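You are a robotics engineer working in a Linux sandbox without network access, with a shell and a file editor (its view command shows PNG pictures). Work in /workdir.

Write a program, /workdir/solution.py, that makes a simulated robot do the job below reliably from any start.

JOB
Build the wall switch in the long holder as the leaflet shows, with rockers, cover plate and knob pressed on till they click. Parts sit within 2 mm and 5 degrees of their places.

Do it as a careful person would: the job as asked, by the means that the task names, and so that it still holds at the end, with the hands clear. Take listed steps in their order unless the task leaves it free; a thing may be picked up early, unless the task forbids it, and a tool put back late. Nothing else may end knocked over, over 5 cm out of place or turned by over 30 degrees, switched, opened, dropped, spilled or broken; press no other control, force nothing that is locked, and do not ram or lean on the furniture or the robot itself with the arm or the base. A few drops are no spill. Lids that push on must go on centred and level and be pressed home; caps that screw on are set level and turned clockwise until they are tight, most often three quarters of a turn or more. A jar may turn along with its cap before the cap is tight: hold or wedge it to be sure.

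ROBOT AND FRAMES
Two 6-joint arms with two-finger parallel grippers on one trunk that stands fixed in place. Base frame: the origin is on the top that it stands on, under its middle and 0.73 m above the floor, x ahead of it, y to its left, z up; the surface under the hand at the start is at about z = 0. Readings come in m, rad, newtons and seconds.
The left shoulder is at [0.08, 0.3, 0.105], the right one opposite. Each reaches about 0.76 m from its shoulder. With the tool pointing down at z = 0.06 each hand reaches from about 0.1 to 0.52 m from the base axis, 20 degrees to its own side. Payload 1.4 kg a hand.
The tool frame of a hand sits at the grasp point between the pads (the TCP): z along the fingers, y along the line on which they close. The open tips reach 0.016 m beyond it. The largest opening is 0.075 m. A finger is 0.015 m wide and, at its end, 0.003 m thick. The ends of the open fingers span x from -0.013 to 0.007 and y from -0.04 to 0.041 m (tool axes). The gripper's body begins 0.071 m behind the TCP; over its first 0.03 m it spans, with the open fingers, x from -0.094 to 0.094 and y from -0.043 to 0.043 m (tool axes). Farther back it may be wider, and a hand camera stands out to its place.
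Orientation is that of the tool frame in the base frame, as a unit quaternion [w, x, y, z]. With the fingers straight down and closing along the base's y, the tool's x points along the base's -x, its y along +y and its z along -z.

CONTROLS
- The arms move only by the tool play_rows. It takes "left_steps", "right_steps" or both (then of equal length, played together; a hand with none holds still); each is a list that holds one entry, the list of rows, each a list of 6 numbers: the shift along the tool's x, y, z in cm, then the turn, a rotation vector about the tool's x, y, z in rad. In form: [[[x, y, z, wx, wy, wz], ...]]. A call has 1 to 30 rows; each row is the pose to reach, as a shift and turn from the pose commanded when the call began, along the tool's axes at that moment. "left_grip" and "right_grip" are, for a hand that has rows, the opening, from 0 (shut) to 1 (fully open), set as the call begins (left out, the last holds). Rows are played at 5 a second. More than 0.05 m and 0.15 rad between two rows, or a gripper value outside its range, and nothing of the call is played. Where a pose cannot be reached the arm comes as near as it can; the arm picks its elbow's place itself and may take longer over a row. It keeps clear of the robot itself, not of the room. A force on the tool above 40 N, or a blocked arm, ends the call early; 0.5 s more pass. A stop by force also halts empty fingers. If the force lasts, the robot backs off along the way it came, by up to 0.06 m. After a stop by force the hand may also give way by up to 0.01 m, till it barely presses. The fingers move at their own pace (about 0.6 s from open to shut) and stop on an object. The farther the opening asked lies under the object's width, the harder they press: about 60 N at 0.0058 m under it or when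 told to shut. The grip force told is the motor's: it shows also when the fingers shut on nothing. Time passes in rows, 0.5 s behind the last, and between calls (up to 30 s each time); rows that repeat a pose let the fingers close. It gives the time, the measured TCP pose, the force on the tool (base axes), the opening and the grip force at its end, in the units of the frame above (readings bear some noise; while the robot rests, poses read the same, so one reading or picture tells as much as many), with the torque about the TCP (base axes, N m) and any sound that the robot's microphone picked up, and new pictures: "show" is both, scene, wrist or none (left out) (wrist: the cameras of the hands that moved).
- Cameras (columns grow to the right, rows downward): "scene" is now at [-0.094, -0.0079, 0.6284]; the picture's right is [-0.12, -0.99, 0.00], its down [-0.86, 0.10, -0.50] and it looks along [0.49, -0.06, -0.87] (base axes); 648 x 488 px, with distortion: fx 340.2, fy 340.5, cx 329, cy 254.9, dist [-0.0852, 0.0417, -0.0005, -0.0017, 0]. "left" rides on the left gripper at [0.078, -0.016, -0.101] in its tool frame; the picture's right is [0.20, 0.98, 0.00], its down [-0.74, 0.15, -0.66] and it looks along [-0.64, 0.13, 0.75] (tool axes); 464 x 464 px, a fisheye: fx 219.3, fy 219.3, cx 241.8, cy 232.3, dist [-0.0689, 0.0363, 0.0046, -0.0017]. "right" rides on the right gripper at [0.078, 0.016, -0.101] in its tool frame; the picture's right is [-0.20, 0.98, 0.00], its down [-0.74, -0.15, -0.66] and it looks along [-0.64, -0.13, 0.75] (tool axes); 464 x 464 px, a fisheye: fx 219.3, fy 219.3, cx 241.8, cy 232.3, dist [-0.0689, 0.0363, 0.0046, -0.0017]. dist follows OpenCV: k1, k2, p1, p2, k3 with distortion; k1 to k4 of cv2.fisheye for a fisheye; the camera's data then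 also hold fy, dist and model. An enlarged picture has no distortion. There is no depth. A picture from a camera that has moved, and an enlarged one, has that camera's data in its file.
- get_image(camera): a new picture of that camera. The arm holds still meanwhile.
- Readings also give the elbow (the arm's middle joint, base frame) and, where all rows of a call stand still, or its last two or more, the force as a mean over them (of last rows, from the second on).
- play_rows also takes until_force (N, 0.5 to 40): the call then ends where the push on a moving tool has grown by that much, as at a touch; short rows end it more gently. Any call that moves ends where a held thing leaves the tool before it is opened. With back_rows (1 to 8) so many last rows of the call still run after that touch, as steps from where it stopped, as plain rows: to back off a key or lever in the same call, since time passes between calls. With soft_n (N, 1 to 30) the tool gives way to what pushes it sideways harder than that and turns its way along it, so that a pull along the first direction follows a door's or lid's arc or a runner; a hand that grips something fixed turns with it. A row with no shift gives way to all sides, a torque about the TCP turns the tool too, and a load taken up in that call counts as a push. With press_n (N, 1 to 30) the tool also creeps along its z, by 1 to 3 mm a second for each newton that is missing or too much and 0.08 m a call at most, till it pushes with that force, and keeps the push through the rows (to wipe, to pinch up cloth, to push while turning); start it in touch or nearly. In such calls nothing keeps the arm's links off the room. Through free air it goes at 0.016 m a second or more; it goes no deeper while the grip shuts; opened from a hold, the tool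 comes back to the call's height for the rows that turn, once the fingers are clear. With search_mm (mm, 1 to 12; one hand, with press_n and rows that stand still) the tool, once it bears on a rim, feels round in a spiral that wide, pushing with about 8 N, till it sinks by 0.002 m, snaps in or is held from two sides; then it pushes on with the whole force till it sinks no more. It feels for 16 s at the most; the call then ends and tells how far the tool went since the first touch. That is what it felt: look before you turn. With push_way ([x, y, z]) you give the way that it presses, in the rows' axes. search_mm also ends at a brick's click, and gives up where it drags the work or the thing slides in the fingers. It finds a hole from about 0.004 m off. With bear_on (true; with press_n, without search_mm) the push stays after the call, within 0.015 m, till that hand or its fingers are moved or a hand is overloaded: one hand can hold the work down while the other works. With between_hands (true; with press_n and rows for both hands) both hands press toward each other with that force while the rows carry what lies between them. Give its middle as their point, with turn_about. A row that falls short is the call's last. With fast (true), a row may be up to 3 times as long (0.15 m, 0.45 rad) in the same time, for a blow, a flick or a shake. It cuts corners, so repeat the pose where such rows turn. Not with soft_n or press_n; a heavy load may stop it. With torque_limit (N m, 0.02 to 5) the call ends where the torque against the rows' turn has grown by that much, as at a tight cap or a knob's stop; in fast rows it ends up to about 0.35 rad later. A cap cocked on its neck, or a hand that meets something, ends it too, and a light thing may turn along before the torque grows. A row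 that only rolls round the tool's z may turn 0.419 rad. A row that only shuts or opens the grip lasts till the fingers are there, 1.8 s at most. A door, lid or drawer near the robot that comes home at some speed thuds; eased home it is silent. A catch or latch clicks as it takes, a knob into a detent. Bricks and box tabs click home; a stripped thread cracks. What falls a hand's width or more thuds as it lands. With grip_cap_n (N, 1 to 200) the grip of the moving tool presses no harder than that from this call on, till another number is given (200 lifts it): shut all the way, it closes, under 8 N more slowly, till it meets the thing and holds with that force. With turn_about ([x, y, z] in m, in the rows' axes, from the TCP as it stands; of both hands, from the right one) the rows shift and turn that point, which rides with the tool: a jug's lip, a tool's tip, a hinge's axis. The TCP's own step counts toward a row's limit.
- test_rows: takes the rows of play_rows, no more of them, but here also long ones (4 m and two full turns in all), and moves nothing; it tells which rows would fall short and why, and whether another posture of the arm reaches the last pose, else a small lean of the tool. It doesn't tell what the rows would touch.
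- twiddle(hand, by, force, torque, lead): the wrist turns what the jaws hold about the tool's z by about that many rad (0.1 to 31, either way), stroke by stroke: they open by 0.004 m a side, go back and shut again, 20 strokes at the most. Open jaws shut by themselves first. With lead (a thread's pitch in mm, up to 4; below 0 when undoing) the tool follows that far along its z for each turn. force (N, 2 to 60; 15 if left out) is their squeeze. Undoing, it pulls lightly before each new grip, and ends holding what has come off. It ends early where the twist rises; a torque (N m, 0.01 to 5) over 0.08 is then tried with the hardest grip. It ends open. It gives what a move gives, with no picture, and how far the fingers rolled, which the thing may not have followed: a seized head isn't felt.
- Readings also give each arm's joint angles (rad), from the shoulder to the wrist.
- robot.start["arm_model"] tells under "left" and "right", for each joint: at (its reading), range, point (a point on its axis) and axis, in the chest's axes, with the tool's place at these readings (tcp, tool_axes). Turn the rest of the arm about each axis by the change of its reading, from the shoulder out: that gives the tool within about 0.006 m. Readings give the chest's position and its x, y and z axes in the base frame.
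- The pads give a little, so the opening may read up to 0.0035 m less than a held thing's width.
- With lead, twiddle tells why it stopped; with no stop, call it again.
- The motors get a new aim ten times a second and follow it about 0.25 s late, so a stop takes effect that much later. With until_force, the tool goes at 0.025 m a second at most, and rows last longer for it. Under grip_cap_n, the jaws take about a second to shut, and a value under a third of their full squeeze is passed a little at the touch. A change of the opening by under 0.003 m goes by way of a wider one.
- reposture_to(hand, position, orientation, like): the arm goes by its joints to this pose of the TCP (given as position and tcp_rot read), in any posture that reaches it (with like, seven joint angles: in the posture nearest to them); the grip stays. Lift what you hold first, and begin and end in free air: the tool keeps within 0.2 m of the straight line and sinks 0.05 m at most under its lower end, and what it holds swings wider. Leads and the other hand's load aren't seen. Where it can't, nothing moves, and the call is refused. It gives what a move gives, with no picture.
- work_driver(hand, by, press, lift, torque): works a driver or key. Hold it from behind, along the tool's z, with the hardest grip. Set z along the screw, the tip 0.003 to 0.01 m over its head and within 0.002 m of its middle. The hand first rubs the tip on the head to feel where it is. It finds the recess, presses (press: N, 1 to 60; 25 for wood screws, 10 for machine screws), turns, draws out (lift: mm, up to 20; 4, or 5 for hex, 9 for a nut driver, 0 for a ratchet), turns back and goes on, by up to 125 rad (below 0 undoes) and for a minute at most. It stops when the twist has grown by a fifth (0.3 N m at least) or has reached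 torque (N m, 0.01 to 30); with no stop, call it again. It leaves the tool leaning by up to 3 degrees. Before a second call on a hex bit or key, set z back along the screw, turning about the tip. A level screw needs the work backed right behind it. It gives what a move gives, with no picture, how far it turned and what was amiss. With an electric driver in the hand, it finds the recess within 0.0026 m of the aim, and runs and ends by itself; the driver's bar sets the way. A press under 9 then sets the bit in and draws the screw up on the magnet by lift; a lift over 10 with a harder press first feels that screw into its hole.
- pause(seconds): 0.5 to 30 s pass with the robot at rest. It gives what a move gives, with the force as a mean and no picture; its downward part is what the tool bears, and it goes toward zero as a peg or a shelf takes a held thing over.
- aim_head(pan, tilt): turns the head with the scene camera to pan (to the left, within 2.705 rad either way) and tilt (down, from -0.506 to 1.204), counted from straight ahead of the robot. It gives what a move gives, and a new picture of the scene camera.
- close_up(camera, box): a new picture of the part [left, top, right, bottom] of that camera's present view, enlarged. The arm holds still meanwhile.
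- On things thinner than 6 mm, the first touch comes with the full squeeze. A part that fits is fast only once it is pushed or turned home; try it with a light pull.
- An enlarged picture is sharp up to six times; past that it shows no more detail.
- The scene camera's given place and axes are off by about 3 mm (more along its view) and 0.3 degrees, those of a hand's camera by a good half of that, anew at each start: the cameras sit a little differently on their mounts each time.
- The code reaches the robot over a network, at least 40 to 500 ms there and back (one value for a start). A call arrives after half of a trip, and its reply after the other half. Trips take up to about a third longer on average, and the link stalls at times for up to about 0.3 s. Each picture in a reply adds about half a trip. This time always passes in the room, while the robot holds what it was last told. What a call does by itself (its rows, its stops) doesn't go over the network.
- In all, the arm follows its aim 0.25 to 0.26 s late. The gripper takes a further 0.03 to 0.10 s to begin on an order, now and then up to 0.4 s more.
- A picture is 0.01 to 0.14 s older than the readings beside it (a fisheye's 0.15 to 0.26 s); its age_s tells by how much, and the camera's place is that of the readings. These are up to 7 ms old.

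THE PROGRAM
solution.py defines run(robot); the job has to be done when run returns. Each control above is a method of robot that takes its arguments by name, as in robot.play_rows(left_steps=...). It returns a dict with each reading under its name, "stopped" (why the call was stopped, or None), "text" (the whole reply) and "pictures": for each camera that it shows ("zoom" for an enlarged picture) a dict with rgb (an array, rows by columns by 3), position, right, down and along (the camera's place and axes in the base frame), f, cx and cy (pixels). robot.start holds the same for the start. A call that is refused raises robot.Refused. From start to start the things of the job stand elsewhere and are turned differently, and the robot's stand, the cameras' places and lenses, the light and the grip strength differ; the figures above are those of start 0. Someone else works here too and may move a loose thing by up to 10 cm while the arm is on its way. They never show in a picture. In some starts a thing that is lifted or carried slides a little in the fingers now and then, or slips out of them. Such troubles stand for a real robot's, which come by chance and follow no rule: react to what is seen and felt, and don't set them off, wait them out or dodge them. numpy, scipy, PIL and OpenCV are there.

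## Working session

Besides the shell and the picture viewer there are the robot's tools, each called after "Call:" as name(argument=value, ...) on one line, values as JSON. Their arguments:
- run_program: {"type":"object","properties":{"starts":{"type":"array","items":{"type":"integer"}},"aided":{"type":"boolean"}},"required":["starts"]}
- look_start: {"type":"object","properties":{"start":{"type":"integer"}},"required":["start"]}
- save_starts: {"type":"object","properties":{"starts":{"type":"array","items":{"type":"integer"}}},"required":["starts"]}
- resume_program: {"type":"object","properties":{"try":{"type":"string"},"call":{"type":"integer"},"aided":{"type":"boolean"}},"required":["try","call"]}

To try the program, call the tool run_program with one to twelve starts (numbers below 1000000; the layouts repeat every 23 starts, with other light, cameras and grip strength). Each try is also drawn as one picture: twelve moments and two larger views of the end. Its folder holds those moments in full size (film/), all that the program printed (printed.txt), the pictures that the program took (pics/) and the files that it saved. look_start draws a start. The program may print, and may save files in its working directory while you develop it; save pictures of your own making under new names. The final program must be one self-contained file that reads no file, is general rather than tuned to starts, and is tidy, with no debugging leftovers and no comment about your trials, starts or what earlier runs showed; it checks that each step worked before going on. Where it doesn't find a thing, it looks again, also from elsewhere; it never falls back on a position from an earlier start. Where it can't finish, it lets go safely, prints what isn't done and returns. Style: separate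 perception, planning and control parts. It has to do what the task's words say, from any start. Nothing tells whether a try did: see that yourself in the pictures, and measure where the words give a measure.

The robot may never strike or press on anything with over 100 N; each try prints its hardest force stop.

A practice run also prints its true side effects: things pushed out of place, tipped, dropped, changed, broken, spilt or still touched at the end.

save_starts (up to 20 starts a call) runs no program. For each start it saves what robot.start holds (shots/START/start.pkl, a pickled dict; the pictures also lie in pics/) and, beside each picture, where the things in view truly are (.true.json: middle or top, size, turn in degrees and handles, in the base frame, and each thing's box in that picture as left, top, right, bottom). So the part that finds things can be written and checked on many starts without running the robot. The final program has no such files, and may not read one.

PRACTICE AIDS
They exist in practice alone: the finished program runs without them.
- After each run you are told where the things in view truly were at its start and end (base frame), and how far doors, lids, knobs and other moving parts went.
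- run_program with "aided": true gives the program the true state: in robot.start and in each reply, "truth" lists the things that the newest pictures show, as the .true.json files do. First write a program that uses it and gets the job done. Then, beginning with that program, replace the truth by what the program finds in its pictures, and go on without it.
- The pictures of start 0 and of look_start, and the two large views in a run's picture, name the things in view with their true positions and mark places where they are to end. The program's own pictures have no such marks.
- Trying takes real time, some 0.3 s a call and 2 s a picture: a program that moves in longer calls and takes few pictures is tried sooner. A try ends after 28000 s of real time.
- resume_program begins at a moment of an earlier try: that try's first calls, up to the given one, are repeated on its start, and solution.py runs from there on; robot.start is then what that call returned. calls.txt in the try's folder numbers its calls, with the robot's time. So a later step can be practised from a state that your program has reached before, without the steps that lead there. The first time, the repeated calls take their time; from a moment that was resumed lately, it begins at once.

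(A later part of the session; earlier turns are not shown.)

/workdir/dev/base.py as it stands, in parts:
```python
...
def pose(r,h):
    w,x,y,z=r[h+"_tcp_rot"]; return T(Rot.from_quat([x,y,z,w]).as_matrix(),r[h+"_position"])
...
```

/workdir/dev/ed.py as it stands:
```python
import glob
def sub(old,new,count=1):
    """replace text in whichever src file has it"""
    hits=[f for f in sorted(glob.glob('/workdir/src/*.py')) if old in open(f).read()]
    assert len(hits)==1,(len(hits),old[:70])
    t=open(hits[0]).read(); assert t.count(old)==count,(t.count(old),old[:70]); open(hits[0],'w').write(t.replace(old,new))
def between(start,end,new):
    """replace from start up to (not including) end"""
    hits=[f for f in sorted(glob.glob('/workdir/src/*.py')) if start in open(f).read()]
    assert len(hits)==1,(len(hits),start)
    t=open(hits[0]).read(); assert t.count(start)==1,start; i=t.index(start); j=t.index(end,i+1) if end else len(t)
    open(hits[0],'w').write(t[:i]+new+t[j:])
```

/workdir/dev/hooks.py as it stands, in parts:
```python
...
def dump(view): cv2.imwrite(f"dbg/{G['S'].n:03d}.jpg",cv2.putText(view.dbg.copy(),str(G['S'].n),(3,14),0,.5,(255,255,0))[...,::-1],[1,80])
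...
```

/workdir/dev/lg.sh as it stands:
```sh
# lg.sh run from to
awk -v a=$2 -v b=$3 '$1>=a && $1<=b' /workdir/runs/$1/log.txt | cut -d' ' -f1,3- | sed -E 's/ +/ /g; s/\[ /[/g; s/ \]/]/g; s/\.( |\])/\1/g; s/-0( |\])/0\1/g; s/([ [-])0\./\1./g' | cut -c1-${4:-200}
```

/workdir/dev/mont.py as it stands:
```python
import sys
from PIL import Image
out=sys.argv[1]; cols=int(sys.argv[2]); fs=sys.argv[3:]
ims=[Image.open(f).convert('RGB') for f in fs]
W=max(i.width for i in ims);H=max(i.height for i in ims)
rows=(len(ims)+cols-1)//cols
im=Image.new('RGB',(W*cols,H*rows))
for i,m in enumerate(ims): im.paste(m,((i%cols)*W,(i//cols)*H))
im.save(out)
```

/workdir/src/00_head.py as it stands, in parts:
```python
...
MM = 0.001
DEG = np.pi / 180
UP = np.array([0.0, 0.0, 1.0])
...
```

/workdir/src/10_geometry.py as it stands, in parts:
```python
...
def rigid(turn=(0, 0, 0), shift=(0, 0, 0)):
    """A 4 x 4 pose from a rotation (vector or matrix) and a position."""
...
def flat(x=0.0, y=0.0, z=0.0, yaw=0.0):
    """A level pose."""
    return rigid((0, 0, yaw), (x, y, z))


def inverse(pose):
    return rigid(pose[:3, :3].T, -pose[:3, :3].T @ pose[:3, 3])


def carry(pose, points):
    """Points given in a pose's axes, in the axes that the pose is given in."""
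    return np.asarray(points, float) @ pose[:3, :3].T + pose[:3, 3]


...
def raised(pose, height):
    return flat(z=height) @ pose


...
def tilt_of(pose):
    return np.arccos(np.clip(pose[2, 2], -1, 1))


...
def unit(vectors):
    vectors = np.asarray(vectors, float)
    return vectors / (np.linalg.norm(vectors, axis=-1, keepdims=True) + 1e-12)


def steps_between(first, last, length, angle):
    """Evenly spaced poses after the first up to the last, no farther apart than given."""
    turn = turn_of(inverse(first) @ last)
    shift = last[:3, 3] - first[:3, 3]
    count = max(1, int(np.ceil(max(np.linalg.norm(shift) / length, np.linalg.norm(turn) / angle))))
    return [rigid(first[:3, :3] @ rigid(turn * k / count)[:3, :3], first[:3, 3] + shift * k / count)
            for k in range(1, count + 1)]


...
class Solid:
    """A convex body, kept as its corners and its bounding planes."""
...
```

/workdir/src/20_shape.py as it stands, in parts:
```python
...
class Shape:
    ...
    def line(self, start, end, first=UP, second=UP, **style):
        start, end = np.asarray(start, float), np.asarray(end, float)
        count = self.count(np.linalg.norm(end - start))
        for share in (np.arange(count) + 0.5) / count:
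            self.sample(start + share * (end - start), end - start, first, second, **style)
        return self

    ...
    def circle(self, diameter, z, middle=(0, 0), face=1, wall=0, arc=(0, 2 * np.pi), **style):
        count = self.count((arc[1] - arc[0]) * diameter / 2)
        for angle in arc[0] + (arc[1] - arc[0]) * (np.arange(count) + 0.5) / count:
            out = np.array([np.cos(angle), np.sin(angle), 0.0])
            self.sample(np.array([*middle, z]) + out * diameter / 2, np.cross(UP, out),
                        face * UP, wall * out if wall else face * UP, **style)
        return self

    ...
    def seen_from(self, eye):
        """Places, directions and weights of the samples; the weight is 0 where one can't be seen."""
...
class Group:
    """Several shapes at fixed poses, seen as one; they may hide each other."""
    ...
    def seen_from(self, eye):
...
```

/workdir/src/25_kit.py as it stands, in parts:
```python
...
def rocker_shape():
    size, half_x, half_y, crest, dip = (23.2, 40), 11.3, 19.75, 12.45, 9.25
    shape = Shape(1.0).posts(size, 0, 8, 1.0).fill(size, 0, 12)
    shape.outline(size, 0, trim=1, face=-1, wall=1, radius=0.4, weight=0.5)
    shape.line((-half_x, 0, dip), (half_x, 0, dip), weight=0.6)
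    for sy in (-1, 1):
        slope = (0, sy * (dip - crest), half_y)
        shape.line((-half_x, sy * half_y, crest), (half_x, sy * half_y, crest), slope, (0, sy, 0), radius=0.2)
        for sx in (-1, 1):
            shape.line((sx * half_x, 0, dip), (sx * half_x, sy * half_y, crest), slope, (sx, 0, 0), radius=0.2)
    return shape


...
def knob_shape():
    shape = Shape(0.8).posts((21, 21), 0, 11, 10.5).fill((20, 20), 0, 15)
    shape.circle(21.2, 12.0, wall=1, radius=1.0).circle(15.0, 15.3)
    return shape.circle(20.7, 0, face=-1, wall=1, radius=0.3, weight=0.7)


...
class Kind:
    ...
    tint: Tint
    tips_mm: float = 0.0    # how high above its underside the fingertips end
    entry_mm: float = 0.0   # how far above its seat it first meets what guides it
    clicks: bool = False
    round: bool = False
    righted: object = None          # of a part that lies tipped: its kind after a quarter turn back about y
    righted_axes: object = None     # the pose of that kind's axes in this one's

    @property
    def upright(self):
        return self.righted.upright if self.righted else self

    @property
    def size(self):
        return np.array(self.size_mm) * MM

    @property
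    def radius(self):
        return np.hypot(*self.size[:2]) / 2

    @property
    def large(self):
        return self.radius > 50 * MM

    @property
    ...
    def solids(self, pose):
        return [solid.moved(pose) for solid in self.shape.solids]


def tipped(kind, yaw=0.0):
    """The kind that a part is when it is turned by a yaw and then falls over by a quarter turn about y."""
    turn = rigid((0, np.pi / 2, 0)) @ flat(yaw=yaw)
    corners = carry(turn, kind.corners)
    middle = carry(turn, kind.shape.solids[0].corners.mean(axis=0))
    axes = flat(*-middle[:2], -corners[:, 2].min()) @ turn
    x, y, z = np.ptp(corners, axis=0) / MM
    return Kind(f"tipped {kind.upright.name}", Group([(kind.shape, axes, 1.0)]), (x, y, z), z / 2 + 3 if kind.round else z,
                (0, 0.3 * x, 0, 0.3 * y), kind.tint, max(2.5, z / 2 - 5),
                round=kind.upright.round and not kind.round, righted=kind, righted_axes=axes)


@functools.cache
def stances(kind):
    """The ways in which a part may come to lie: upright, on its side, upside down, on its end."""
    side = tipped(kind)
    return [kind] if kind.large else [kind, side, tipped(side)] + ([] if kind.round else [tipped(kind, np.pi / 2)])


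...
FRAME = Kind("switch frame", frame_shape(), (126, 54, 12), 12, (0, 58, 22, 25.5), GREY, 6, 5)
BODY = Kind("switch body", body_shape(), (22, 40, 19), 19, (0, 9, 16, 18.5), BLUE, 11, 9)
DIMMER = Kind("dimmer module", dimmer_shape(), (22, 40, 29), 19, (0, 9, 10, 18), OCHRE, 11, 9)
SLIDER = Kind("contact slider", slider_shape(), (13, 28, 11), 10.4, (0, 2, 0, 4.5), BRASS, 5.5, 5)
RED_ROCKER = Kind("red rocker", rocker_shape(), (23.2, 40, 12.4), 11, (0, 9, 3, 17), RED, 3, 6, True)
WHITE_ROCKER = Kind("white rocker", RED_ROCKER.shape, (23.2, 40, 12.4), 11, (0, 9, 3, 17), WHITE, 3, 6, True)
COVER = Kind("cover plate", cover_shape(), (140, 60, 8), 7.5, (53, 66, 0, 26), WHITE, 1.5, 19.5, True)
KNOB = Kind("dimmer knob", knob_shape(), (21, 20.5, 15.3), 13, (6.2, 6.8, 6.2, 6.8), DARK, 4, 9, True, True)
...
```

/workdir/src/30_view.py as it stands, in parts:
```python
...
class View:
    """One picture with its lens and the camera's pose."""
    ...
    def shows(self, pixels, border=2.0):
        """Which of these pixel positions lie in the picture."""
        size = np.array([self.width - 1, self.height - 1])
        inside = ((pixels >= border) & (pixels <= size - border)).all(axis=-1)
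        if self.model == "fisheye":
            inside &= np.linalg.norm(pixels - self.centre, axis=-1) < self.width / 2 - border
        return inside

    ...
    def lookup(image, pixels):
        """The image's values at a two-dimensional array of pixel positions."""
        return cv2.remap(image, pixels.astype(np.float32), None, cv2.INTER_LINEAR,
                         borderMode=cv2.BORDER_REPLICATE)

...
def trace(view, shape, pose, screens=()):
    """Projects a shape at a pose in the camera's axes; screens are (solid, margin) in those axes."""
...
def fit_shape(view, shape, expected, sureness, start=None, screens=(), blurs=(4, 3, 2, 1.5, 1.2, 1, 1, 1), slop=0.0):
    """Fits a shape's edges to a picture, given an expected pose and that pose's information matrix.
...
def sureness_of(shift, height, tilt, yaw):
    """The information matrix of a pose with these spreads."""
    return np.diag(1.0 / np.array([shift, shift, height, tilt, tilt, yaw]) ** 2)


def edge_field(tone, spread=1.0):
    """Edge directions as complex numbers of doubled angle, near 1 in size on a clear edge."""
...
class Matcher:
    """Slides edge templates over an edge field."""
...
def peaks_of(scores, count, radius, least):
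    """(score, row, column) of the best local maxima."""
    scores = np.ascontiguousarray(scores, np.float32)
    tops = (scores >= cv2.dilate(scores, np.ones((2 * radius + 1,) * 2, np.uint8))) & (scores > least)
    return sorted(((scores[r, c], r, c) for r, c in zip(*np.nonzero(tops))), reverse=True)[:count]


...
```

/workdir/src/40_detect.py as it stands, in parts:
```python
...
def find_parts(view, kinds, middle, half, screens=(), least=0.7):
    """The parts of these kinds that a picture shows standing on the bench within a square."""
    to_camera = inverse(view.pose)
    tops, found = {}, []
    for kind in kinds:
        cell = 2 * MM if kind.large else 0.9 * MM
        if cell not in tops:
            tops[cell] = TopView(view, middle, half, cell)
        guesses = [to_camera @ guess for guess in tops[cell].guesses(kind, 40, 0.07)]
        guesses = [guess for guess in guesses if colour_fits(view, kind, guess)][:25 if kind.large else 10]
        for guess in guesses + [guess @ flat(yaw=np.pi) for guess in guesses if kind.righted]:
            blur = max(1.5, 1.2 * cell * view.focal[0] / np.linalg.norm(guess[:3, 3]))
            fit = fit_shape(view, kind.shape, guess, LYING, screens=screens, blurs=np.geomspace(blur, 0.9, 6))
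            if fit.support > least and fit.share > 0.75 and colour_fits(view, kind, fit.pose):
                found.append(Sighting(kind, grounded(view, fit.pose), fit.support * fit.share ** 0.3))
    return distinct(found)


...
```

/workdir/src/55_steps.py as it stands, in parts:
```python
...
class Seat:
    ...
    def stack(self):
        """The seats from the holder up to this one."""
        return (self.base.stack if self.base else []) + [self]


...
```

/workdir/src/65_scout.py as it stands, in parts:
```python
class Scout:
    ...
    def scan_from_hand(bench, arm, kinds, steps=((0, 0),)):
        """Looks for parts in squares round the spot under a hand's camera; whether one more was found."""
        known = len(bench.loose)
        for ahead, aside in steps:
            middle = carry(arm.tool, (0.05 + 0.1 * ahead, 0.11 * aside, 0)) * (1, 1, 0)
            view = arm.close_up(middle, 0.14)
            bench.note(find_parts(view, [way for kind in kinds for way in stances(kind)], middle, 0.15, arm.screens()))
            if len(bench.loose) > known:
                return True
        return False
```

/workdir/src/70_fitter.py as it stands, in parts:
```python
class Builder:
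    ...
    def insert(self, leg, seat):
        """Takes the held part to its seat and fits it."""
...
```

```bash
cd /workdir; for s in 0 1 3 6 49 52; do echo "--- $s"; grep -E 'TIP|TRUTH|!! har' runs/020_start$s/log.txt | awk '!(/TRUTH/ && (c++%2==0))' | cut -d' ' -f1,3- | sed -E 's/ +/ /g' | cut -c1-130; done
```

```text
--- 0
24 == TIP dimmer module [1, 2]
33 !! harness the dimmer module is not where it was seen
33 == TIP dimmer knob [1, 2]
42 !! harness the dimmer knob is not where it was seen
42 == TIP contact slider [1, 2]
94 TRUTH slider/side 200,-138,-61 1.00 ([0.2, -0.143, 0.007], 29.0, 90)
129 TRUTH slider/inv 199,138,30 1.00 ([0.2, 0.138, 0.006], 120.0, 180)
129 == TIP white rocker [1, 2]
157 TRUTH whi/side 198,-143,180 1.00 ([0.194, -0.144, 0.012], -1.0, 90)
186 TRUTH whi/inv 219,-139,-90 1.00 ([0.214, -0.138, 0.006], 90.0, 180)
186 == TIP red rocker [3]
221 TRUTH red/end 161,-139,-60 1.00 ([0.158, -0.142, 0.02], 30.0, 90)
--- 1
24 == TIP switch body [1, 2]
58 TRUTH body/side 184,-76,-151 1.00 ([0.188, -0.078, 0.011], 31.0, 90)
95 TRUTH body/inv 181,141,60 1.00 ([0.187, 0.141, 0.01], 60.0, 180)
95 == TIP dimmer knob [1, 2]
129 TRUTH knob/side 280,220,90 1.00 ([0.285, 0.222, 0.01], -179.0, 90)
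134 !! harness the tipped dimmer knob is not where it was seen
134 == TIP white rocker [1, 2]
173 TRUTH whi/side 200,-81,-31 1.00 ([0.209, -0.079, 0.012], -31.0, 90)
178 !! harness the tipped white rocker is not where it was seen
178 == TIP red rocker [1, 2]
209 TRUTH red/side 240,-122,-90 1.00 ([0.248, -0.121, 0.012], -90.0, 90)
242 TRUTH red/inv 220,279,90 1.00 ([0.228, 0.28, 0.006], -88.0, 180)
242 == TIP contact slider [3]
278 TRUTH slider/end 240,-99,-60 1.00 ([0.248, -0.097, 0.014], 120.0, 90)
--- 3
24 == TIP white rocker [1, 2]
65 TRUTH whi/side 200,-100,-31 1.00 ([0.206, -0.1, 0.012], -32.0, 90)
96 TRUTH whi/inv 159,-119,-60 1.00 ([0.162, -0.118, 0.006], -61.0, 180)
96 == TIP dimmer module [3]
133 TRUTH module/end 220,-100,-61 1.00 ([0.227, -0.105, 0.02], -151.0, 90)
133 == TIP dimmer knob [1, 2]
184 TRUTH knob/side 219,-220,-90 1.00 ([0.229, -0.226, 0.01], -178.0, 90)
189 !! harness the tipped dimmer knob is not where it was seen
189 == TIP contact slider [1, 2]
205 !! harness no tipping leg
205 == TIP switch body [3]
239 TRUTH body/end 259,-140,-61 1.00 ([0.267, -0.144, 0.02], 29.0, 90)
--- 6
24 == TIP switch body [1, 2]
26 !! harness the right arm has no clear way
26 == TIP white rocker [3]
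58 TRUTH whi/end 200,178,90 1.00 ([0.205, 0.181, 0.02], -177.0, 90)
58 == TIP dimmer knob [1, 2]
75 !! harness no tipping leg
75 == TIP red rocker [1, 2]
108 TRUTH red/side 162,-42,-30 1.00 ([0.174, -0.047, 0.012], 149.0, 90)
134 !! harness the tipped red rocker is not where it was seen
134 == TIP contact slider [3]
164 TRUTH slider/end 138,178,61 1.00 ([0.147, 0.18, 0.014], 61.0, 90)
--- 49
24 == TIP white rocker [1, 2]
61 TRUTH whi/side 179,-120,-31 1.00 ([0.18, -0.12, 0.012], -31.0, 90)
95 TRUTH whi/inv 180,-79,-60 1.00 ([0.178, -0.077, 0.006], -59.0, 180)
95 == TIP dimmer module [3]
130 TRUTH module/end 242,-120,150 1.00 ([0.235, -0.119, 0.02], 60.0, 90)
130 == TIP switch body [1, 2]
137 !! harness the switch body is not where it was seen
137 == TIP red rocker [1, 2]
173 TRUTH red/side 160,-141,-60 1.00 ([0.089, -0.091, 0.006], 174.0, 1)
211 TRUTH red/inv 220,119,30 1.00 ([0.089, -0.091, 0.006], 174.0, 1)
211 == TIP dimmer knob [1, 2]
226 !! harness no tipping leg
--- 52
24 == TIP contact slider [1, 2]
64 TRUTH slider/side 180,182,-121 1.00 ([0.179, 0.182, 0.007], -31.0, 90)
93 TRUTH slider/inv 118,141,0 1.00 ([0.118, 0.143, 0.006], 88.0, 180)
93 == TIP white rocker [3]
128 TRUTH whi/end 202,183,60 1.00 ([0.194, 0.166, 0.006], 151.0, 0)
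128 == TIP switch body [1, 2]
130 !! harness the right arm has no clear way
130 == TIP red rocker [1, 2]
164 TRUTH red/side 180,-82,-60 1.00 ([0.18, -0.085, 0.012], 121.0, 90)
200 TRUTH red/inv 180,141,-120 1.00 ([0.181, 0.141, 0.006], 59.0, 180)
200 == TIP dimmer module [3]
230 TRUTH module/end 201,-55,-150 1.00 ([0.2, -0.062, 0.02], 120.0, 90)
```

```bash
cd /workdir; bash dev/lg.sh 020_start0 33 42; echo; bash dev/lg.sh 020_start49 130 137; echo; bash dev/lg.sh 020_start6 24 26; echo; bash dev/lg.sh 020_start52 128 130; echo;  bash dev/lg.sh 020_start1 129 134;  bash dev/lg.sh 020_start1 173 178; bash dev/lg.sh 020_start3 184 189;  bash dev/lg.sh 020_start6 125 134
```

```text
33 find ['module 396,11 .98']
33 !! SETBACK in locate : the dimmer module is not where it was seen [.03]
33 !! harness the dimmer module is not where it was seen
33 == TIP dimmer knob [1, 2]
33 LEG right knob 335,-177 .96 turn 90 lean 0 cant 0 open 37 cost .0 .4s
37 find []
38 find []
39 find []
40 find []
41 find []
42 find []
42 !! SETBACK in locate : the dimmer knob is not where it was seen [.68]
42 !! harness the dimmer knob is not where it was seen
42 == TIP contact slider [1, 2]
42 LEG right slider 207,-166 .85 turn 180 lean 8 cant 0 open 44 cost .6 .4s

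130 TRUTH module/end 242,-120,150 1.00 ([.235, -.119, .02], 60.0, 90)
130 == TIP switch body [1, 2]
130 LEG left body 220,-12 .98 turn 0 lean 0 cant 0 open 56 cost .0 .3s
133 locate [.98] miss [-2.9 -.9 75.4 -.3 1.1 .2] moved [-.4 -.5 -.3] jump [.1 .1 -.9 0 .5 -.2]
137 find ['body/inv 178,72,-104 .72']
137 !! SETBACK in locate : the switch body is not where it was seen [.07]
137 !! harness the switch body is not where it was seen
137 == TIP red rocker [1, 2]
137 LEG left red 93,-97 .95 turn 0 lean 0 cant 0 open 56 cost .0 .1s

24 find []
24 HEAD SCAN 13 ['plate 400,413 .98', 'frame 206,238 .99', 'body 249,-192 .99', 'body 336,-113 .99', 'body 64,-96 .98', 'module 411,-105 .96', 'red 268,-95 .95', 'whi 406,204 .94', 'whi 196,101 .87', 
24 SEARCHED 13 missing []
24 == TIP switch body [1, 2]
24 LEG left body 64,-96 .98 turn 0 lean 0 cant 0 open 56 cost .9 .4s
26 wake right err [4.7 .1 3.2 1.6 2.5 -1.6] [.95]
26 route right [.06 -.1 .1] [.02 .02 .01] None 1.2s
26 route right [.06 -.1 .1] [.01 .01 .01] None 1.5s
26 route right [.06 -.1 .1] [.01 .01 .01] None 1.6s
26 route right [.06 -.1 .1] [0 0 0] None 1.7s
26 !! SETBACK in fetch : the right arm has no clear way []
26 !! harness the right arm has no clear way
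26 == TIP white rocker [3]
26 LEG left whi 196,101 .87 turn 0 lean 0 cant 0 open 56 cost .0 .2s

128 TRUTH whi/end 202,183,60 1.00 ([.194, .166, .006], 151.0, 0)
128 == TIP switch body [1, 2]
128 LEG left body 67,-97 .98 turn 0 lean 0 cant 0 open 56 cost .6 .3s
130 wake right err [-1.3 -10.6 2.6 0 1.9 -2.1] [.89]
130 route right [.06 -.1 .1] [.02 .02 .01] None 1.1s
130 route right [.06 -.1 .1] [.01 .01 .01] None 1.5s
130 route right [.06 -.1 .1] [.01 .01 .01] None 1.7s
130 route right [.06 -.1 .1] [0 0 0] None 1.8s
130 !! SETBACK in fetch : the right arm has no clear way []
130 !! harness the right arm has no clear way
130 == TIP red rocker [1, 2]
130 LEG left red 276,-97 .94 turn 0 lean 8 cant 0 open 56 cost .6 .1s

129 TRUTH knob/side 280,220,90 1.00 ([.285, .222, .01], -179.0, 90)
134 find ['knob/side 287,232,85 .92']
134 !! SETBACK in locate : the tipped dimmer knob is not where it was seen [.69]
134 !! harness the tipped dimmer knob is not where it was seen
134 == TIP white rocker [1, 2]
134 LEG left whi 445,3 .93 turn 180 lean 16 cant 0 open 56 cost 1.6 .1s
173 TRUTH whi/side 200,-81,-31 1.00 ([.209, -.079, .012], -31.0, 90)
178 find ['whi 194,-201 .84', 'whi/side 205,-80,-31 .84']
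178 !! SETBACK in locate : the tipped white rocker is not where it was seen [.62]
178 !! harness the tipped white rocker is not where it was seen
178 == TIP red rocker [1, 2]
178 LEG left red 221,67 .92 turn 0 lean 0 cant 0 open 56 cost .0 .1s
184 TRUTH knob/side 219,-220,-90 1.00 ([.229, -.226, .01], -178.0, 90)
189 find ['knob/side 231,-224,5 .72', 'knob/side 283,-185,-86 .71']
189 !! SETBACK in locate : the tipped dimmer knob is not where it was seen [.57]
189 !! harness the tipped dimmer knob is not where it was seen
189 == TIP contact slider [1, 2]
189 LEG right slider 209,-157 .91 turn 180 lean 8 cant 0 open 44 cost .6 .2s
128 locate [.99] miss [-9.2 -.3 68.6 -.1 1.7 -.5] moved [.9 .5 0] jump [6.7 -1.3 .3 .3 1.3 .1]
130 locate [.97] miss [.5 -.6 37.3 .1 0 -.4] moved [.6 .3 .3] jump [.7 -.5 .2 .1 0 -.1]
134 find ['red/side 199,144,92 .80']
134 !! SETBACK in locate : the tipped red rocker is not where it was seen [.65]
134 !! harness the tipped red rocker is not where it was seen
134 == TIP contact slider [3]
134 LEG left slider 352,236 .87 turn 0 lean 0 cant 0 open 44 cost .0 .3s
```

```bash
cd /workdir; cat > dev/sd.py <<'EOF'
"""stance data set"""
import glob,pickle,sys
src='\n\n'.join(open(f).read() for f in sorted(glob.glob('/workdir/src/*.py'))); exec(src)
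KINDS={k.name:k for k in (FRAME,BODY,DIMMER,SLIDER,RED_ROCKER,WHITE_ROCKER,COVER,KNOB)}
def load(f):
    d=pickle.load(open(f,'rb')); v=View.__new__(View); v.__dict__.update(d['view']); v.tone=cv2.GaussianBlur(v.rgb.astype(np.float32),(0,0),0.7)
    d['view']=v; d['screens']=[(Solid(np.zeros((1,3)),p),m) for p,m in d['screens']]; d['file']=f; return d
FILES=sorted(glob.glob('/workdir/runs/02?_*/data/*.pkl'))
def sheet(ims,cols,path='/workdir/dev/m.png',size=None):
    h,w=size or ims[0].shape[:2]; ims=[cv2.resize(i,(w,h),interpolation=cv2.INTER_AREA) for i in ims]; ims+=[np.zeros_like(ims[0])]*(-len(ims)%cols)
    cv2.imwrite(path,np.vstack([np.hstack(ims[i:i+cols]) for i in range(0,len(ims),cols)])[...,::-1])
EOF
python - <<'EOF'
exec(open('/workdir/dev/sd.py').read())
import collections
D=[load(f) for f in FILES]; print(collections.Counter((d['kind'],d['stance']) for d in D if d['tag']=='near'))
ims=[]
for key in [('switch body',1),('switch body',2),('switch body',3),('contact slider',1),('contact slider',2),('contact slider',3),('red rocker',1),('red rocker',2),('white rocker',2),('white rocker',3),('dimmer module',3),('dimmer knob',1)]:
    L=[d for d in D if (d['kind'],d['stance'])==key and d['tag']=='near']
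    for i in np.linspace(0,len(L)-1,4).astype(int):
        im=L[i]['view'].rgb; h=im.shape[0]; im=im[h//6:h*5//6,h//6:h*5//6].copy(); ims.append(cv2.putText(im,f"{key[0][-6:]}{key[1]} {L[i]['file'][23:].replace('/data','')[:-4]}",(3,14),0,.5,(255,255,0)))
sheet(ims,8,size=(230,230))
EOF
python dev/mont.py dev/m2.png 4 runs/020_start0/dbg/{035,037,038}.jpg runs/020_start49/dbg/137.jpg
```

```text
Counter({('white rocker', 1): 24, ('red rocker', 1): 22, ('red rocker', 2): 17, ('dimmer module', 3): 17, ('white rocker', 2): 15, ('contact slider', 1): 12, ('dimmer knob', 1): 12, ('contact slider', 2): 10, ('white rocker', 3): 10, ('contact slider', 3): 9, ('red rocker', 3): 6, ('switch body', 2): 6, ('switch body', 3): 6, ('switch body', 1): 5})
```

View /workdir/dev/m.png

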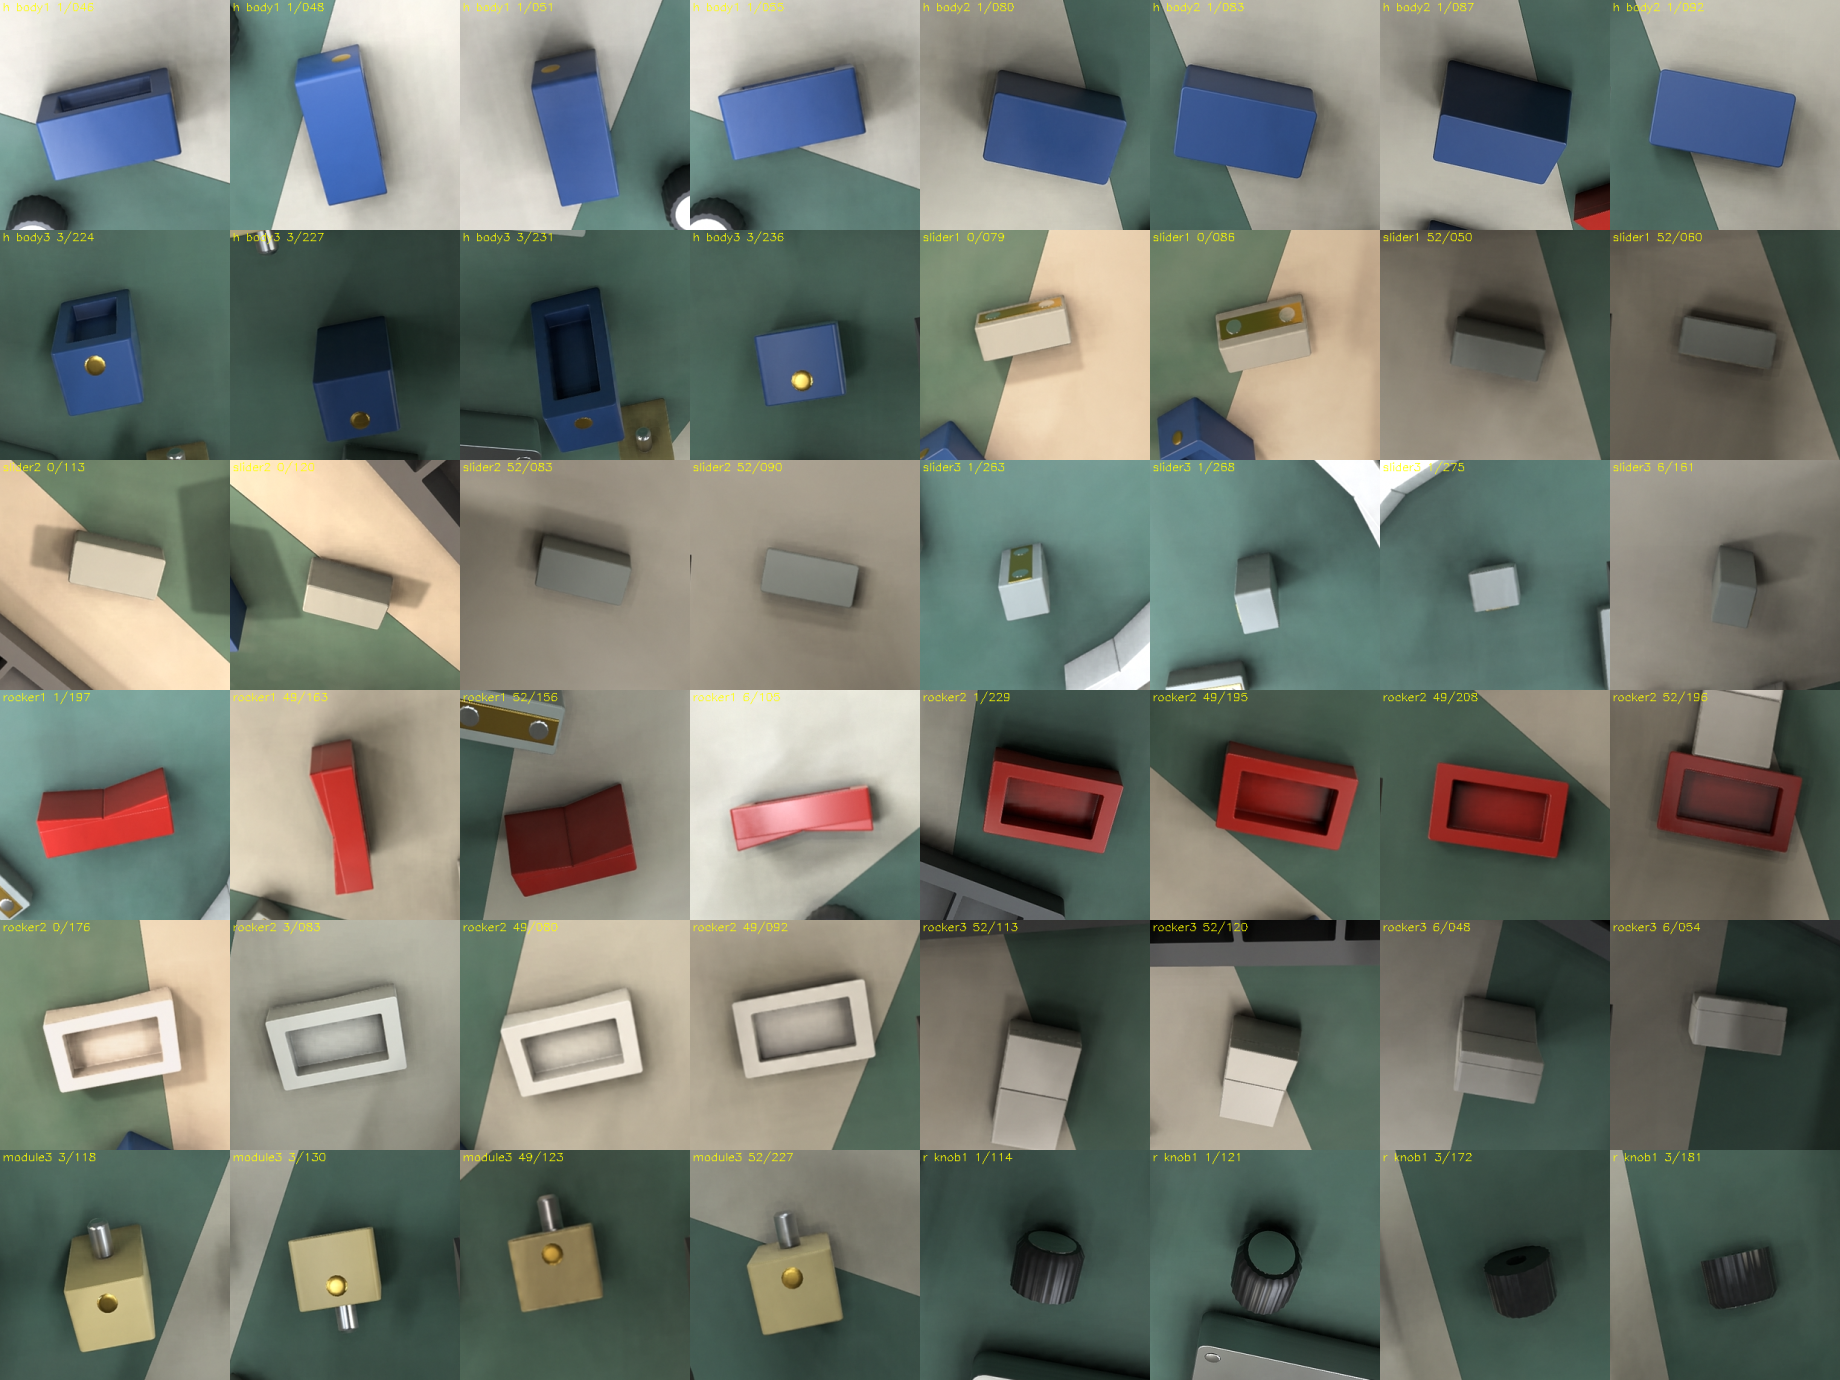

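View /workdir/dev/m2.png

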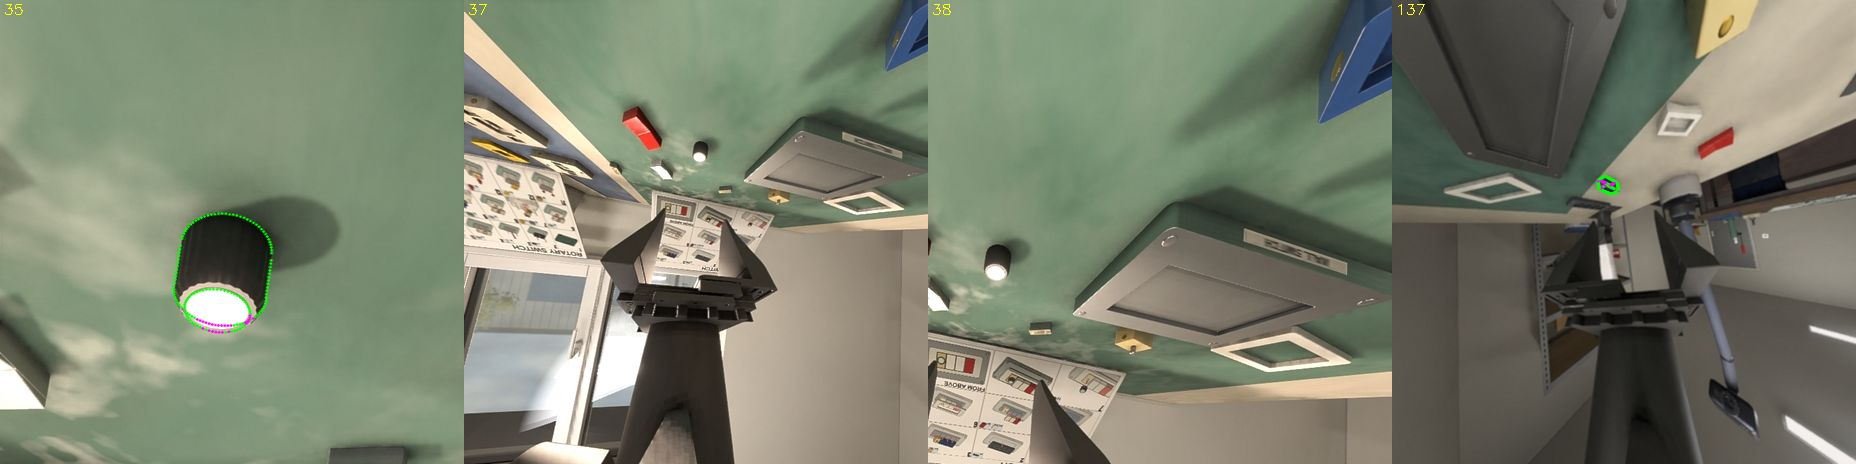

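```bash
cd /workdir; for f in $(grep -l -E 'not in the fingers|shifted too far|left the|slipped' runs/01[2-8]*/log.txt); do d=$(basename $(dirname $f)); n=$(grep -m1 -E 'not in the fingers|shifted too far|left the|slipped' $f | cut -d' ' -f1); echo "--- $d"; bash dev/lg.sh $d $((n-1)) $((n+8)) 150 | head -9; grep -E "^($((n-1))|$n) " runs/$d/calls.log | cut -c1-210; done
```

```text
--- 014_start24
71 got 53.7 hold [.1 -.6 .4 -7 0 0] err [-2.6 6.1 -.3 .2 .5 1.2]
71 tight route -3
72 # stopped in row 9 (left hand): the held thing left the tool; the commanded pose is now the measured one stopped in row 9 (left hand): the held thi
72 !! SETBACK in set_down : the left arm was stopped: stopped in row 9 (left hand): the held thing left the tool; the commanded pose is now the measur
72 LEG None .0s
72 rest left [.09 .5 .15]
74 find ['frame 183,237 .74', 'frame 595,113 .57', 'frame 521,160 .50', 'frame 581,-32 .48', 'frame 349,316 .47', 'frame 383,-376 .43']
75 find ['frame 183,236 .99']
75 find ['plate 351,320 .99', 'plate 188,239 .70', 'plate 596,106 .63', 'plate 693,-351 .61', 'plate 232,130 .58', 'plate 631,-506 .56']
71 90.5 play_rows {'left_steps': '3x[0.49, 0.23, -2.33, 0.0, 0.0, 0.0]'} ([0.1761, 0.2236, 0.0435], [-2.5, 0.3, -1.4], 0.0537, [0.52, -0.079, 0.0, 2.292, 1.148, 1.613, 0.363]) []
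72 92.8 play_rows {'left_steps': '30x[-1.71, -25.92, -9.33, -0.48, -0.2, 2.61]'} ([0.1897, 0.2047, 0.1007], [0.7, 0.7, -0.7], 0.0001, [0.656, -0.07, 0.0, 2.042, 1.365, 1.625, 0.119]) ['stopped in row 9 (left ha
--- 014_start27
33 # stopped in row 3 (left hand): the held thing left the tool; the commanded pose is now the measured one stopped in row 3 (left hand): the held thi
33 !! SETBACK in fetch : the left arm was stopped: stopped in row 3 (left hand): the held thing left the tool; the commanded pose is now the measured 
33 LEG None .0s
33 rest left [.09 .5 .15]
35 find ['frame 139,175 .89', 'frame 576,183 .53', 'frame 550,23 .50', 'frame 511,252 .45', 'frame 374,-438 .43', 'frame 464,-538 .41']
36 find ['frame 139,174 .98']
36 find ['plate 382,268 .86', 'plate 143,175 .85', 'plate 563,-21 .66', 'plate 523,184 .58', 'plate 567,162 .57', 'plate 683,-34 .52']
37 find ['plate 380,267 1.00']
38 find ['body 35,-173 .98']
32 43.9 play_rows {'left_steps': '1x[0.0, 0.0, 0.0, 0.0, 0.0, 0.0]', 'left_grip': 0.0} ([0.1388, 0.1799, 0.0191], [-1.2, 1.8, 1.0], 0.0532, [0.843, -0.262, 0.0, 2.484, 0.934, 1.583, 0.55]) []
33 45.9 play_rows {'left_steps': '3x[0.0, -0.04, -2.34, 0.0, 0.01, 0.0]'} ([0.1397, 0.1799, 0.042], [0.1, 1.3, -0.8], 0.0, [0.836, -0.304, 0.0, 2.416, 1.037, 1.576, 0.539]) ['stopped in row 3 (left hand): the h
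--- 018_start39
178 got 38.8 hold [.5 0 -.2 0 -.1 0] err [-10.3 -12.4 3.7 -.9 -2.5 -4.2]
179 # stopped in row 11 (left hand): the held thing left the tool; the commanded pose is now the measured one stopped in row 11 (left hand): the held 
179 !! SETBACK in bring : the left arm was stopped: stopped in row 11 (left hand): the held thing left the tool; the commanded pose is now the measure
183 find ['module 300,35 .72']
183 LEG left module 300,35 .72 turn 0 lean 0 open 56 cost 2.4 .1s
187 find ['module 302,33 .75']
187 !! SETBACK in locate : the dimmer module is not where it was seen [.62]
187 LEG left module 302,33 .75 turn 0 lean 0 open 56 cost 1.5 .1s
178 365.3 play_rows {'left_steps': '3x[-0.26, -0.01, -2.43, -0.0, -0.0, 0.0]'} ([0.2367, -0.1079, 0.0523], [0.6, -2.6, 0.2], 0.0388, [1.187, 0.806, 0.0, 0.972, 1.274, 1.524, -0.443]) []
179 368.2 play_rows {'left_steps': '13x[26.95, 6.87, -7.55, 0.03, -0.01, 0.01]'} ([0.3278, 0.1291, 0.1032], [-2.8, 1.9, -0.2], 0.0, [0.63, 0.236, 0.0, 1.634, 1.246, 1.463, -1.019]) ['stopped in row 11 (left han
--- 018_start47
45 !! SETBACK in fetch : the switch frame is not in the fingers []
49 find ['frame 141,-59 .93']
49 LEG left frame 141,-59 .93 turn 0 lean 0 open 70 cost .8 .1s
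51 locate [.93] miss [1.6 -1.7 25.7 -.7 -.3 .2] moved [.4 -.3 -.1] jump [.6 .5 .5 -.3 .2 0]
53 locate [.9] miss [-.9 .7 -1 0 -.4 -.2] moved [.5 -.5 .3] jump [.3 -.1 .7 -.1 .1 .1]
44 68.5 play_rows {'left_steps': '1x[0.0, 0.0, 0.0, 0.0, 0.0, 0.0]', 'left_grip': 0.0} ([0.1338, -0.062, 0.0254], [0.1, -1.4, 0.7], 0.0529, [1.333, 0.564, 0.0, 1.494, 1.061, 1.573, 0.309]) []
45 69.8 play_rows {'left_steps': '3x[-0.06, 0.0, -2.38, 0.0, 0.0, -0.0]'} ([0.1339, -0.0618, 0.0464], [-0.4, 2.8, -1.3], 0.0414, [1.333, 0.548, 0.0, 1.433, 1.14, 1.569, 0.307]) []
--- 018_start50
34 bring [.38, .97] hold [-4.1 .2 .3 .4 26.8 .2]
34 !! SETBACK in insert : the switch frame has shifted too far in the fingers []
37 bring [.97] hold [-4.1 .2 .3 .2 26.8 .2]
42 set down []
42 LEG left frame 181,162 1.00 turn 0 lean 0 open 70 cost .0 .1s
33 48.7 play_rows {'left_steps': '15x[-20.6, -7.58, -5.88, -0.01, -0.0, 1.28]'} ([0.3153, 0.048, 0.1017], [1.5, -0.3, 0.2], 0.0531, [0.864, 0.471, 0.0, 1.333, 1.342, 1.581, -0.702]) []
34 48.7 close_up {'camera': 'left', 'box': [118, 91, 365, 336]}  []
```

```bash
cd /workdir; mkdir -p snap/s4; cp src/*.py snap/s4/; cat > dev/e.py <<'EOF'
import sys; sys.path.insert(0,'/workdir/dev')
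from ed import *
sub('''def steps_between(first, last, length, angle):''','''def swung(start, end):
    """The least turn that takes one direction to another, as a pose."""
    axis = np.cross(start, end)
    return rigid(unit(axis) * np.arctan2(np.linalg.norm(axis), np.dot(start, end)))


def steps_between(first, last, length, angle):''')
sub('''    shape.line((-half_x, 0, dip), (half_x, 0, dip), weight=0.6)
''','''    shape.outline((13.8, 28.8), 0, trim=1, face=-1)
    shape.line((-half_x, 0, dip), (half_x, 0, dip), weight=0.6)
''')
sub('''radius=1.0).circle(15.0, 15.3)''','''radius=1.0).circle(15.0, 15.3).circle(7.4, 0, face=-1, weight=0.5)''')
between('''    @property
    def size(self):''','''    @property
    def radius''','''    @property
    def upright_axes(self):
        return self.righted_axes @ self.righted.upright_axes if self.righted else np.eye(4)

    @property
    def size(self):
        return np.array(self.size_mm) * MM

''')
between('def tipped(','@functools.cache','''def tipped(kind, yaw=0.0):
    """The kind that a part is when it is turned by a yaw and then falls over by a quarter turn about y."""
    turn = rigid((0, np.pi / 2, 0)) @ flat(yaw=yaw)
    corners = carry(turn, kind.corners)
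    middle = carry(turn, kind.shape.solids[0].corners.mean(axis=0))
    axes = flat(*-middle[:2], -corners[:, 2].min()) @ turn
    return replace(kind, shape=Group([(kind.shape, axes, 1.0)]), size_mm=np.ptp(corners, axis=0) / MM,
                   tips_mm=max(2.5, (middle[2] - corners[:, 2].min()) / MM - 4),
                   round=kind.upright.round and not kind.round, righted=kind, righted_axes=axes)


''')
sub('''        for guess in guesses + [guess @ flat(yaw=np.pi) for guess in guesses if kind.righted]:''','''        for guess in guesses:''')
sub('''[way for kind in kinds for way in stances(kind)]''','kinds')
EOF
python dev/e.py
cat > src/42_tumbled.py <<'EOF'
TUMBLED = sureness_of(10 * MM, 10 * MM, 12 * DEG, 12 * DEG)


def aspects(kind):
    """Directions, in a part's axes, from which it looks different."""
    step = (10 if kind.large else 15) * DEG
    for polar in np.arange(step / 2, np.pi, step):
        for bearing in np.linspace(0, np.pi, 1 if kind.round else int(np.pi * np.sin(polar) / step) + 1, False):
            yield np.array([np.sin(polar) * np.cos(bearing), np.sin(polar) * np.sin(bearing), np.cos(polar)])


def tumbled_guesses(view, kind, point, half):
    """(score, pose in the camera's axes) at which a part may lie within a square round a point, however turned."""
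    centre = carry(inverse(view.pose), point)
    distance, sight = np.linalg.norm(centre), swung(UP, centre)
    cell, middle = (2.4 if kind.large else 1.3) * MM, kind.size * UP / 2
    ticks = np.arange(-half, half, cell)
    grid = carry(sight, np.insert(np.stack(np.meshgrid(ticks, ticks), axis=-1), 2, distance, axis=2))
    pixels = view.pixels(grid)
    tone = view.lookup(cv2.GaussianBlur(view.tone, (0, 0), max(0.3, 0.4 * cell * view.focal[0] / distance)), pixels)
    matcher = Matcher(edge_field(tone, 0.8) * view.shows(pixels), 12)
    for aspect in aspects(kind):
        turn = swung(-aspect, UP) @ rigid(shift=-middle)
        places, directions, weights = kind.shape.seen_from(middle + distance * aspect)
        places, shown = carry(turn, places), weights > 0
        outline = places[shown, :2] * distance / (distance + places[shown, 2:]) / cell
        normals = unit((directions[shown] @ turn[:3, :3].T)[:, 1::-1] * (1, -1))
        rolls = [flat(yaw=roll) for roll in np.arange(0, 2 * np.pi, 2.4 * cell / kind.radius)]
        rolls = [roll for roll in rolls if not kind.large or tilt_of(view.pose @ sight @ roll @ turn) < 35 * DEG]
        if rolls:
            scores = np.array([matcher.scores(outline @ roll[:2, :2].T, normals @ roll[:2, :2].T, weights[shown])
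                               for roll in rolls])[:, :len(ticks), :len(ticks)]
            for score, r, c in peaks_of(scores.max(axis=0), 6, 4, 0.08):
                yield score, swung(centre, grid[r, c]) @ sight @ raised(rolls[scores[:, r, c].argmax()], distance) @ turn
EOF
cat > dev/t20.py <<'EOF'
exec(open('/workdir/dev/sd.py').read())
import time
def bulk(view,kind,pose):
    c=kind.shape.solids[0].corners; m=c.mean(0); pts=np.vstack([m+s*(c-m) for s in (0.25,0.5,0.75)])
    r,g,b=np.median(view.lookup(view.tone,view.pixels(carry(pose,pts))[None])[0],axis=0)+4
    return np.log(r/g),np.log(r/b),g
def work(f):
    d=load(f)
    if d['kind'] is None: return None
    v=d['view']; k=KINDS[d['kind']]; t=time.process_time()
    G=sorted(tumbled_guesses(v,k,d['pose'][:3,3]+0.01*UP,0.14 if d['tag']=='head' else 0.05),key=lambda g:-g[0]); t1=time.process_time()
    true=d['pose']@stances(k)[d['stance']].upright_axes; tc=carry(inverse(v.pose)@true,k.size*UP/2)
    out=[]
    for i,(s,p) in enumerate(G):
        off=np.linalg.norm(np.cross(unit(carry(p,k.size*UP/2)),tc))
        if off<0.018 and sum(o['off']<0.018 for o in out)<60 or i<40:
            blur=max(1.5,1.2*1.3*MM*v.focal[0]/np.linalg.norm(p[:3,3]))
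            fit=fit_shape(v,k.shape,p,TUMBLED,screens=d['screens'],blurs=np.geomspace(blur,0.9,8))
            L=trace(v,k.shape,fit.pose,d['screens']).weights.sum(); W=v.pose@fit.pose
            out.append(dict(rank=i,score=s,off=off,sup=fit.support,L=L,share=fit.share,pose=fit.pose,guess=p,col=bulk(v,k,fit.pose),col0=bulk(v,k,p),
               err=np.degrees(max(np.arccos(np.clip(W[:3,2]@true[:3,2],-1,1)),0 if k.round else np.arccos(min(1,abs(W[:3,1]@true[:3,1])))))))
    return dict(file=f,tag=d['tag'],kind=d['kind'],stance=d['stance'],out=out,t=(t1-t,time.process_time()-t1))
from multiprocessing import Pool
R=[r for r in Pool(2).map(work,FILES[::int(sys.argv[1])]) if r]; pickle.dump(R,open('/workdir/dev/t20.pkl','wb'))
for tag in ('near','head','headnear'): print(tag,np.mean([r['t'] for r in R if r['tag']==tag],0))
EOF
export OMP_NUM_THREADS=1 OPENBLAS_NUM_THREADS=1; time python dev/t20.py 1
```

```text
near [0.63514463 1.05366905]
head [2.91853556 0.82711243]
headnear [0.63486056 0.82163292]
real	3m53.842s
user	7m31.799s
sys	0m0.800s
```

```bash
cd /workdir; cat > dev/t21.py <<'EOF'
exec(open('/workdir/dev/sd.py').read())
import collections
RR=[r for r in pickle.load(open('/workdir/dev/t20.pkl','rb')) if not('start52' in r['file'] and r['kind']=='white rocker')]
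for th in (0.5,0.6,0.66,0.72,0.8):
    C=collections.defaultdict(lambda:[0,0,0])
    for r in RR:
        o=[x for x in r['out'] if x['off']<0.018]
        c=C[r['tag'][:4],r['kind'].split()[-1]]; c[2]+=1
        if o:
            b=max(o,key=lambda x:x['L']*(x['sup']-th)); c[0]+=int(b['err']<15); c[1]+=any(x['err']<15 for x in o)
    print(th,{' '.join(k):v for k,v in sorted(C.items())})
for kind in sorted({r['kind'] for r in RR}):
    B=[(r['tag'],max(o,key=lambda x:x['sup']),min(x['rank'] for x in o)) for r in RR if r['kind']==kind and (o:=[x for x in r['out'] if x['off']<0.018 and x['err']<15])]
    print(kind,'sup',np.percentile([b['sup'] for _,b,_ in B],[0,10,50]).round(2),'col',np.percentile([b['col'] for _,b,_ in B],[0,50,100],axis=0).T.round(2).tolist(),'rank near',np.percentile([k for t,b,k in B if t=='near'],[50,90,100]),'head',[k for t,b,k in B if t=='head'])
EOF
python dev/t21.py
```

```text
0.5 {'head body': [3, 6, 6], 'head knob': [0, 2, 4], 'head module': [6, 6, 6], 'head rocker': [25, 32, 32], 'head slider': [8, 12, 12], 'near body': [8, 17, 17], 'near knob': [5, 10, 12], 'near module': [14, 17, 17], 'near rocker': [69, 87, 88], 'near slider': [12, 30, 31]}
0.6 {'head body': [4, 6, 6], 'head knob': [0, 2, 4], 'head module': [6, 6, 6], 'head rocker': [25, 32, 32], 'head slider': [8, 12, 12], 'near body': [8, 17, 17], 'near knob': [5, 10, 12], 'near module': [14, 17, 17], 'near rocker': [69, 87, 88], 'near slider': [16, 30, 31]}
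0.66 {'head body': [3, 6, 6], 'head knob': [0, 2, 4], 'head module': [6, 6, 6], 'head rocker': [24, 32, 32], 'head slider': [8, 12, 12], 'near body': [8, 17, 17], 'near knob': [6, 10, 12], 'near module': [15, 17, 17], 'near rocker': [66, 87, 88], 'near slider': [17, 30, 31]}
0.72 {'head body': [3, 6, 6], 'head knob': [0, 2, 4], 'head module': [6, 6, 6], 'head rocker': [24, 32, 32], 'head slider': [8, 12, 12], 'near body': [8, 17, 17], 'near knob': [5, 10, 12], 'near module': [15, 17, 17], 'near rocker': [63, 87, 88], 'near slider': [17, 30, 31]}
0.8 {'head body': [3, 6, 6], 'head knob': [0, 2, 4], 'head module': [6, 6, 6], 'head rocker': [22, 32, 32], 'head slider': [9, 12, 12], 'near body': [8, 17, 17], 'near knob': [5, 10, 12], 'near module': [16, 17, 17], 'near rocker': [58, 87, 88], 'near slider': [20, 30, 31]}
contact slider sup [0.54 0.75 0.89] col [[-0.23, -0.01, 0.08], [-0.13, 0.06, 0.23], [54.87, 142.57, 219.25]] rank near [ 49.  97. 150.] head [86, 145, 112, 94, 12, 187]
dimmer knob sup [0.47 0.49 0.66] col [[-0.22, -0.08, -0.02], [-0.18, -0.07, -0.03], [33.37, 44.29, 66.91]] rank near [ 5.5 17.1 18. ] head [19]
dimmer module sup [0.75 0.81 0.88] col [[0.05, 0.07, 0.12], [0.33, 0.43, 0.53], [83.55, 175.34, 216.35]] rank near [ 5. 11. 19.] head [46, 144, 16]
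red rocker sup [0.53 0.66 0.91] col [[0.37, 1.07, 1.44], [0.36, 1.2, 1.73], [27.43, 53.26, 140.56]] rank near [ 0.  1. 44.] head [5, 5, 9, 22, 69, 5, 0, 6]
switch body sup [0.46 0.68 0.8 ] col [[-0.57, -0.31, -0.2], [-1.04, -0.77, -0.51], [32.54, 90.96, 134.51]] rank near [13.  42.6 69. ] head [54, 168, 326]
white rocker sup [0.56 0.64 0.85] col [[-0.03, 0.0, 0.11], [-0.05, 0.05, 0.25], [69.76, 195.72, 258.77]] rank near [  0.  11. 125.] head [119, 72, 85, 82, 3, 109, 111, 66]
```

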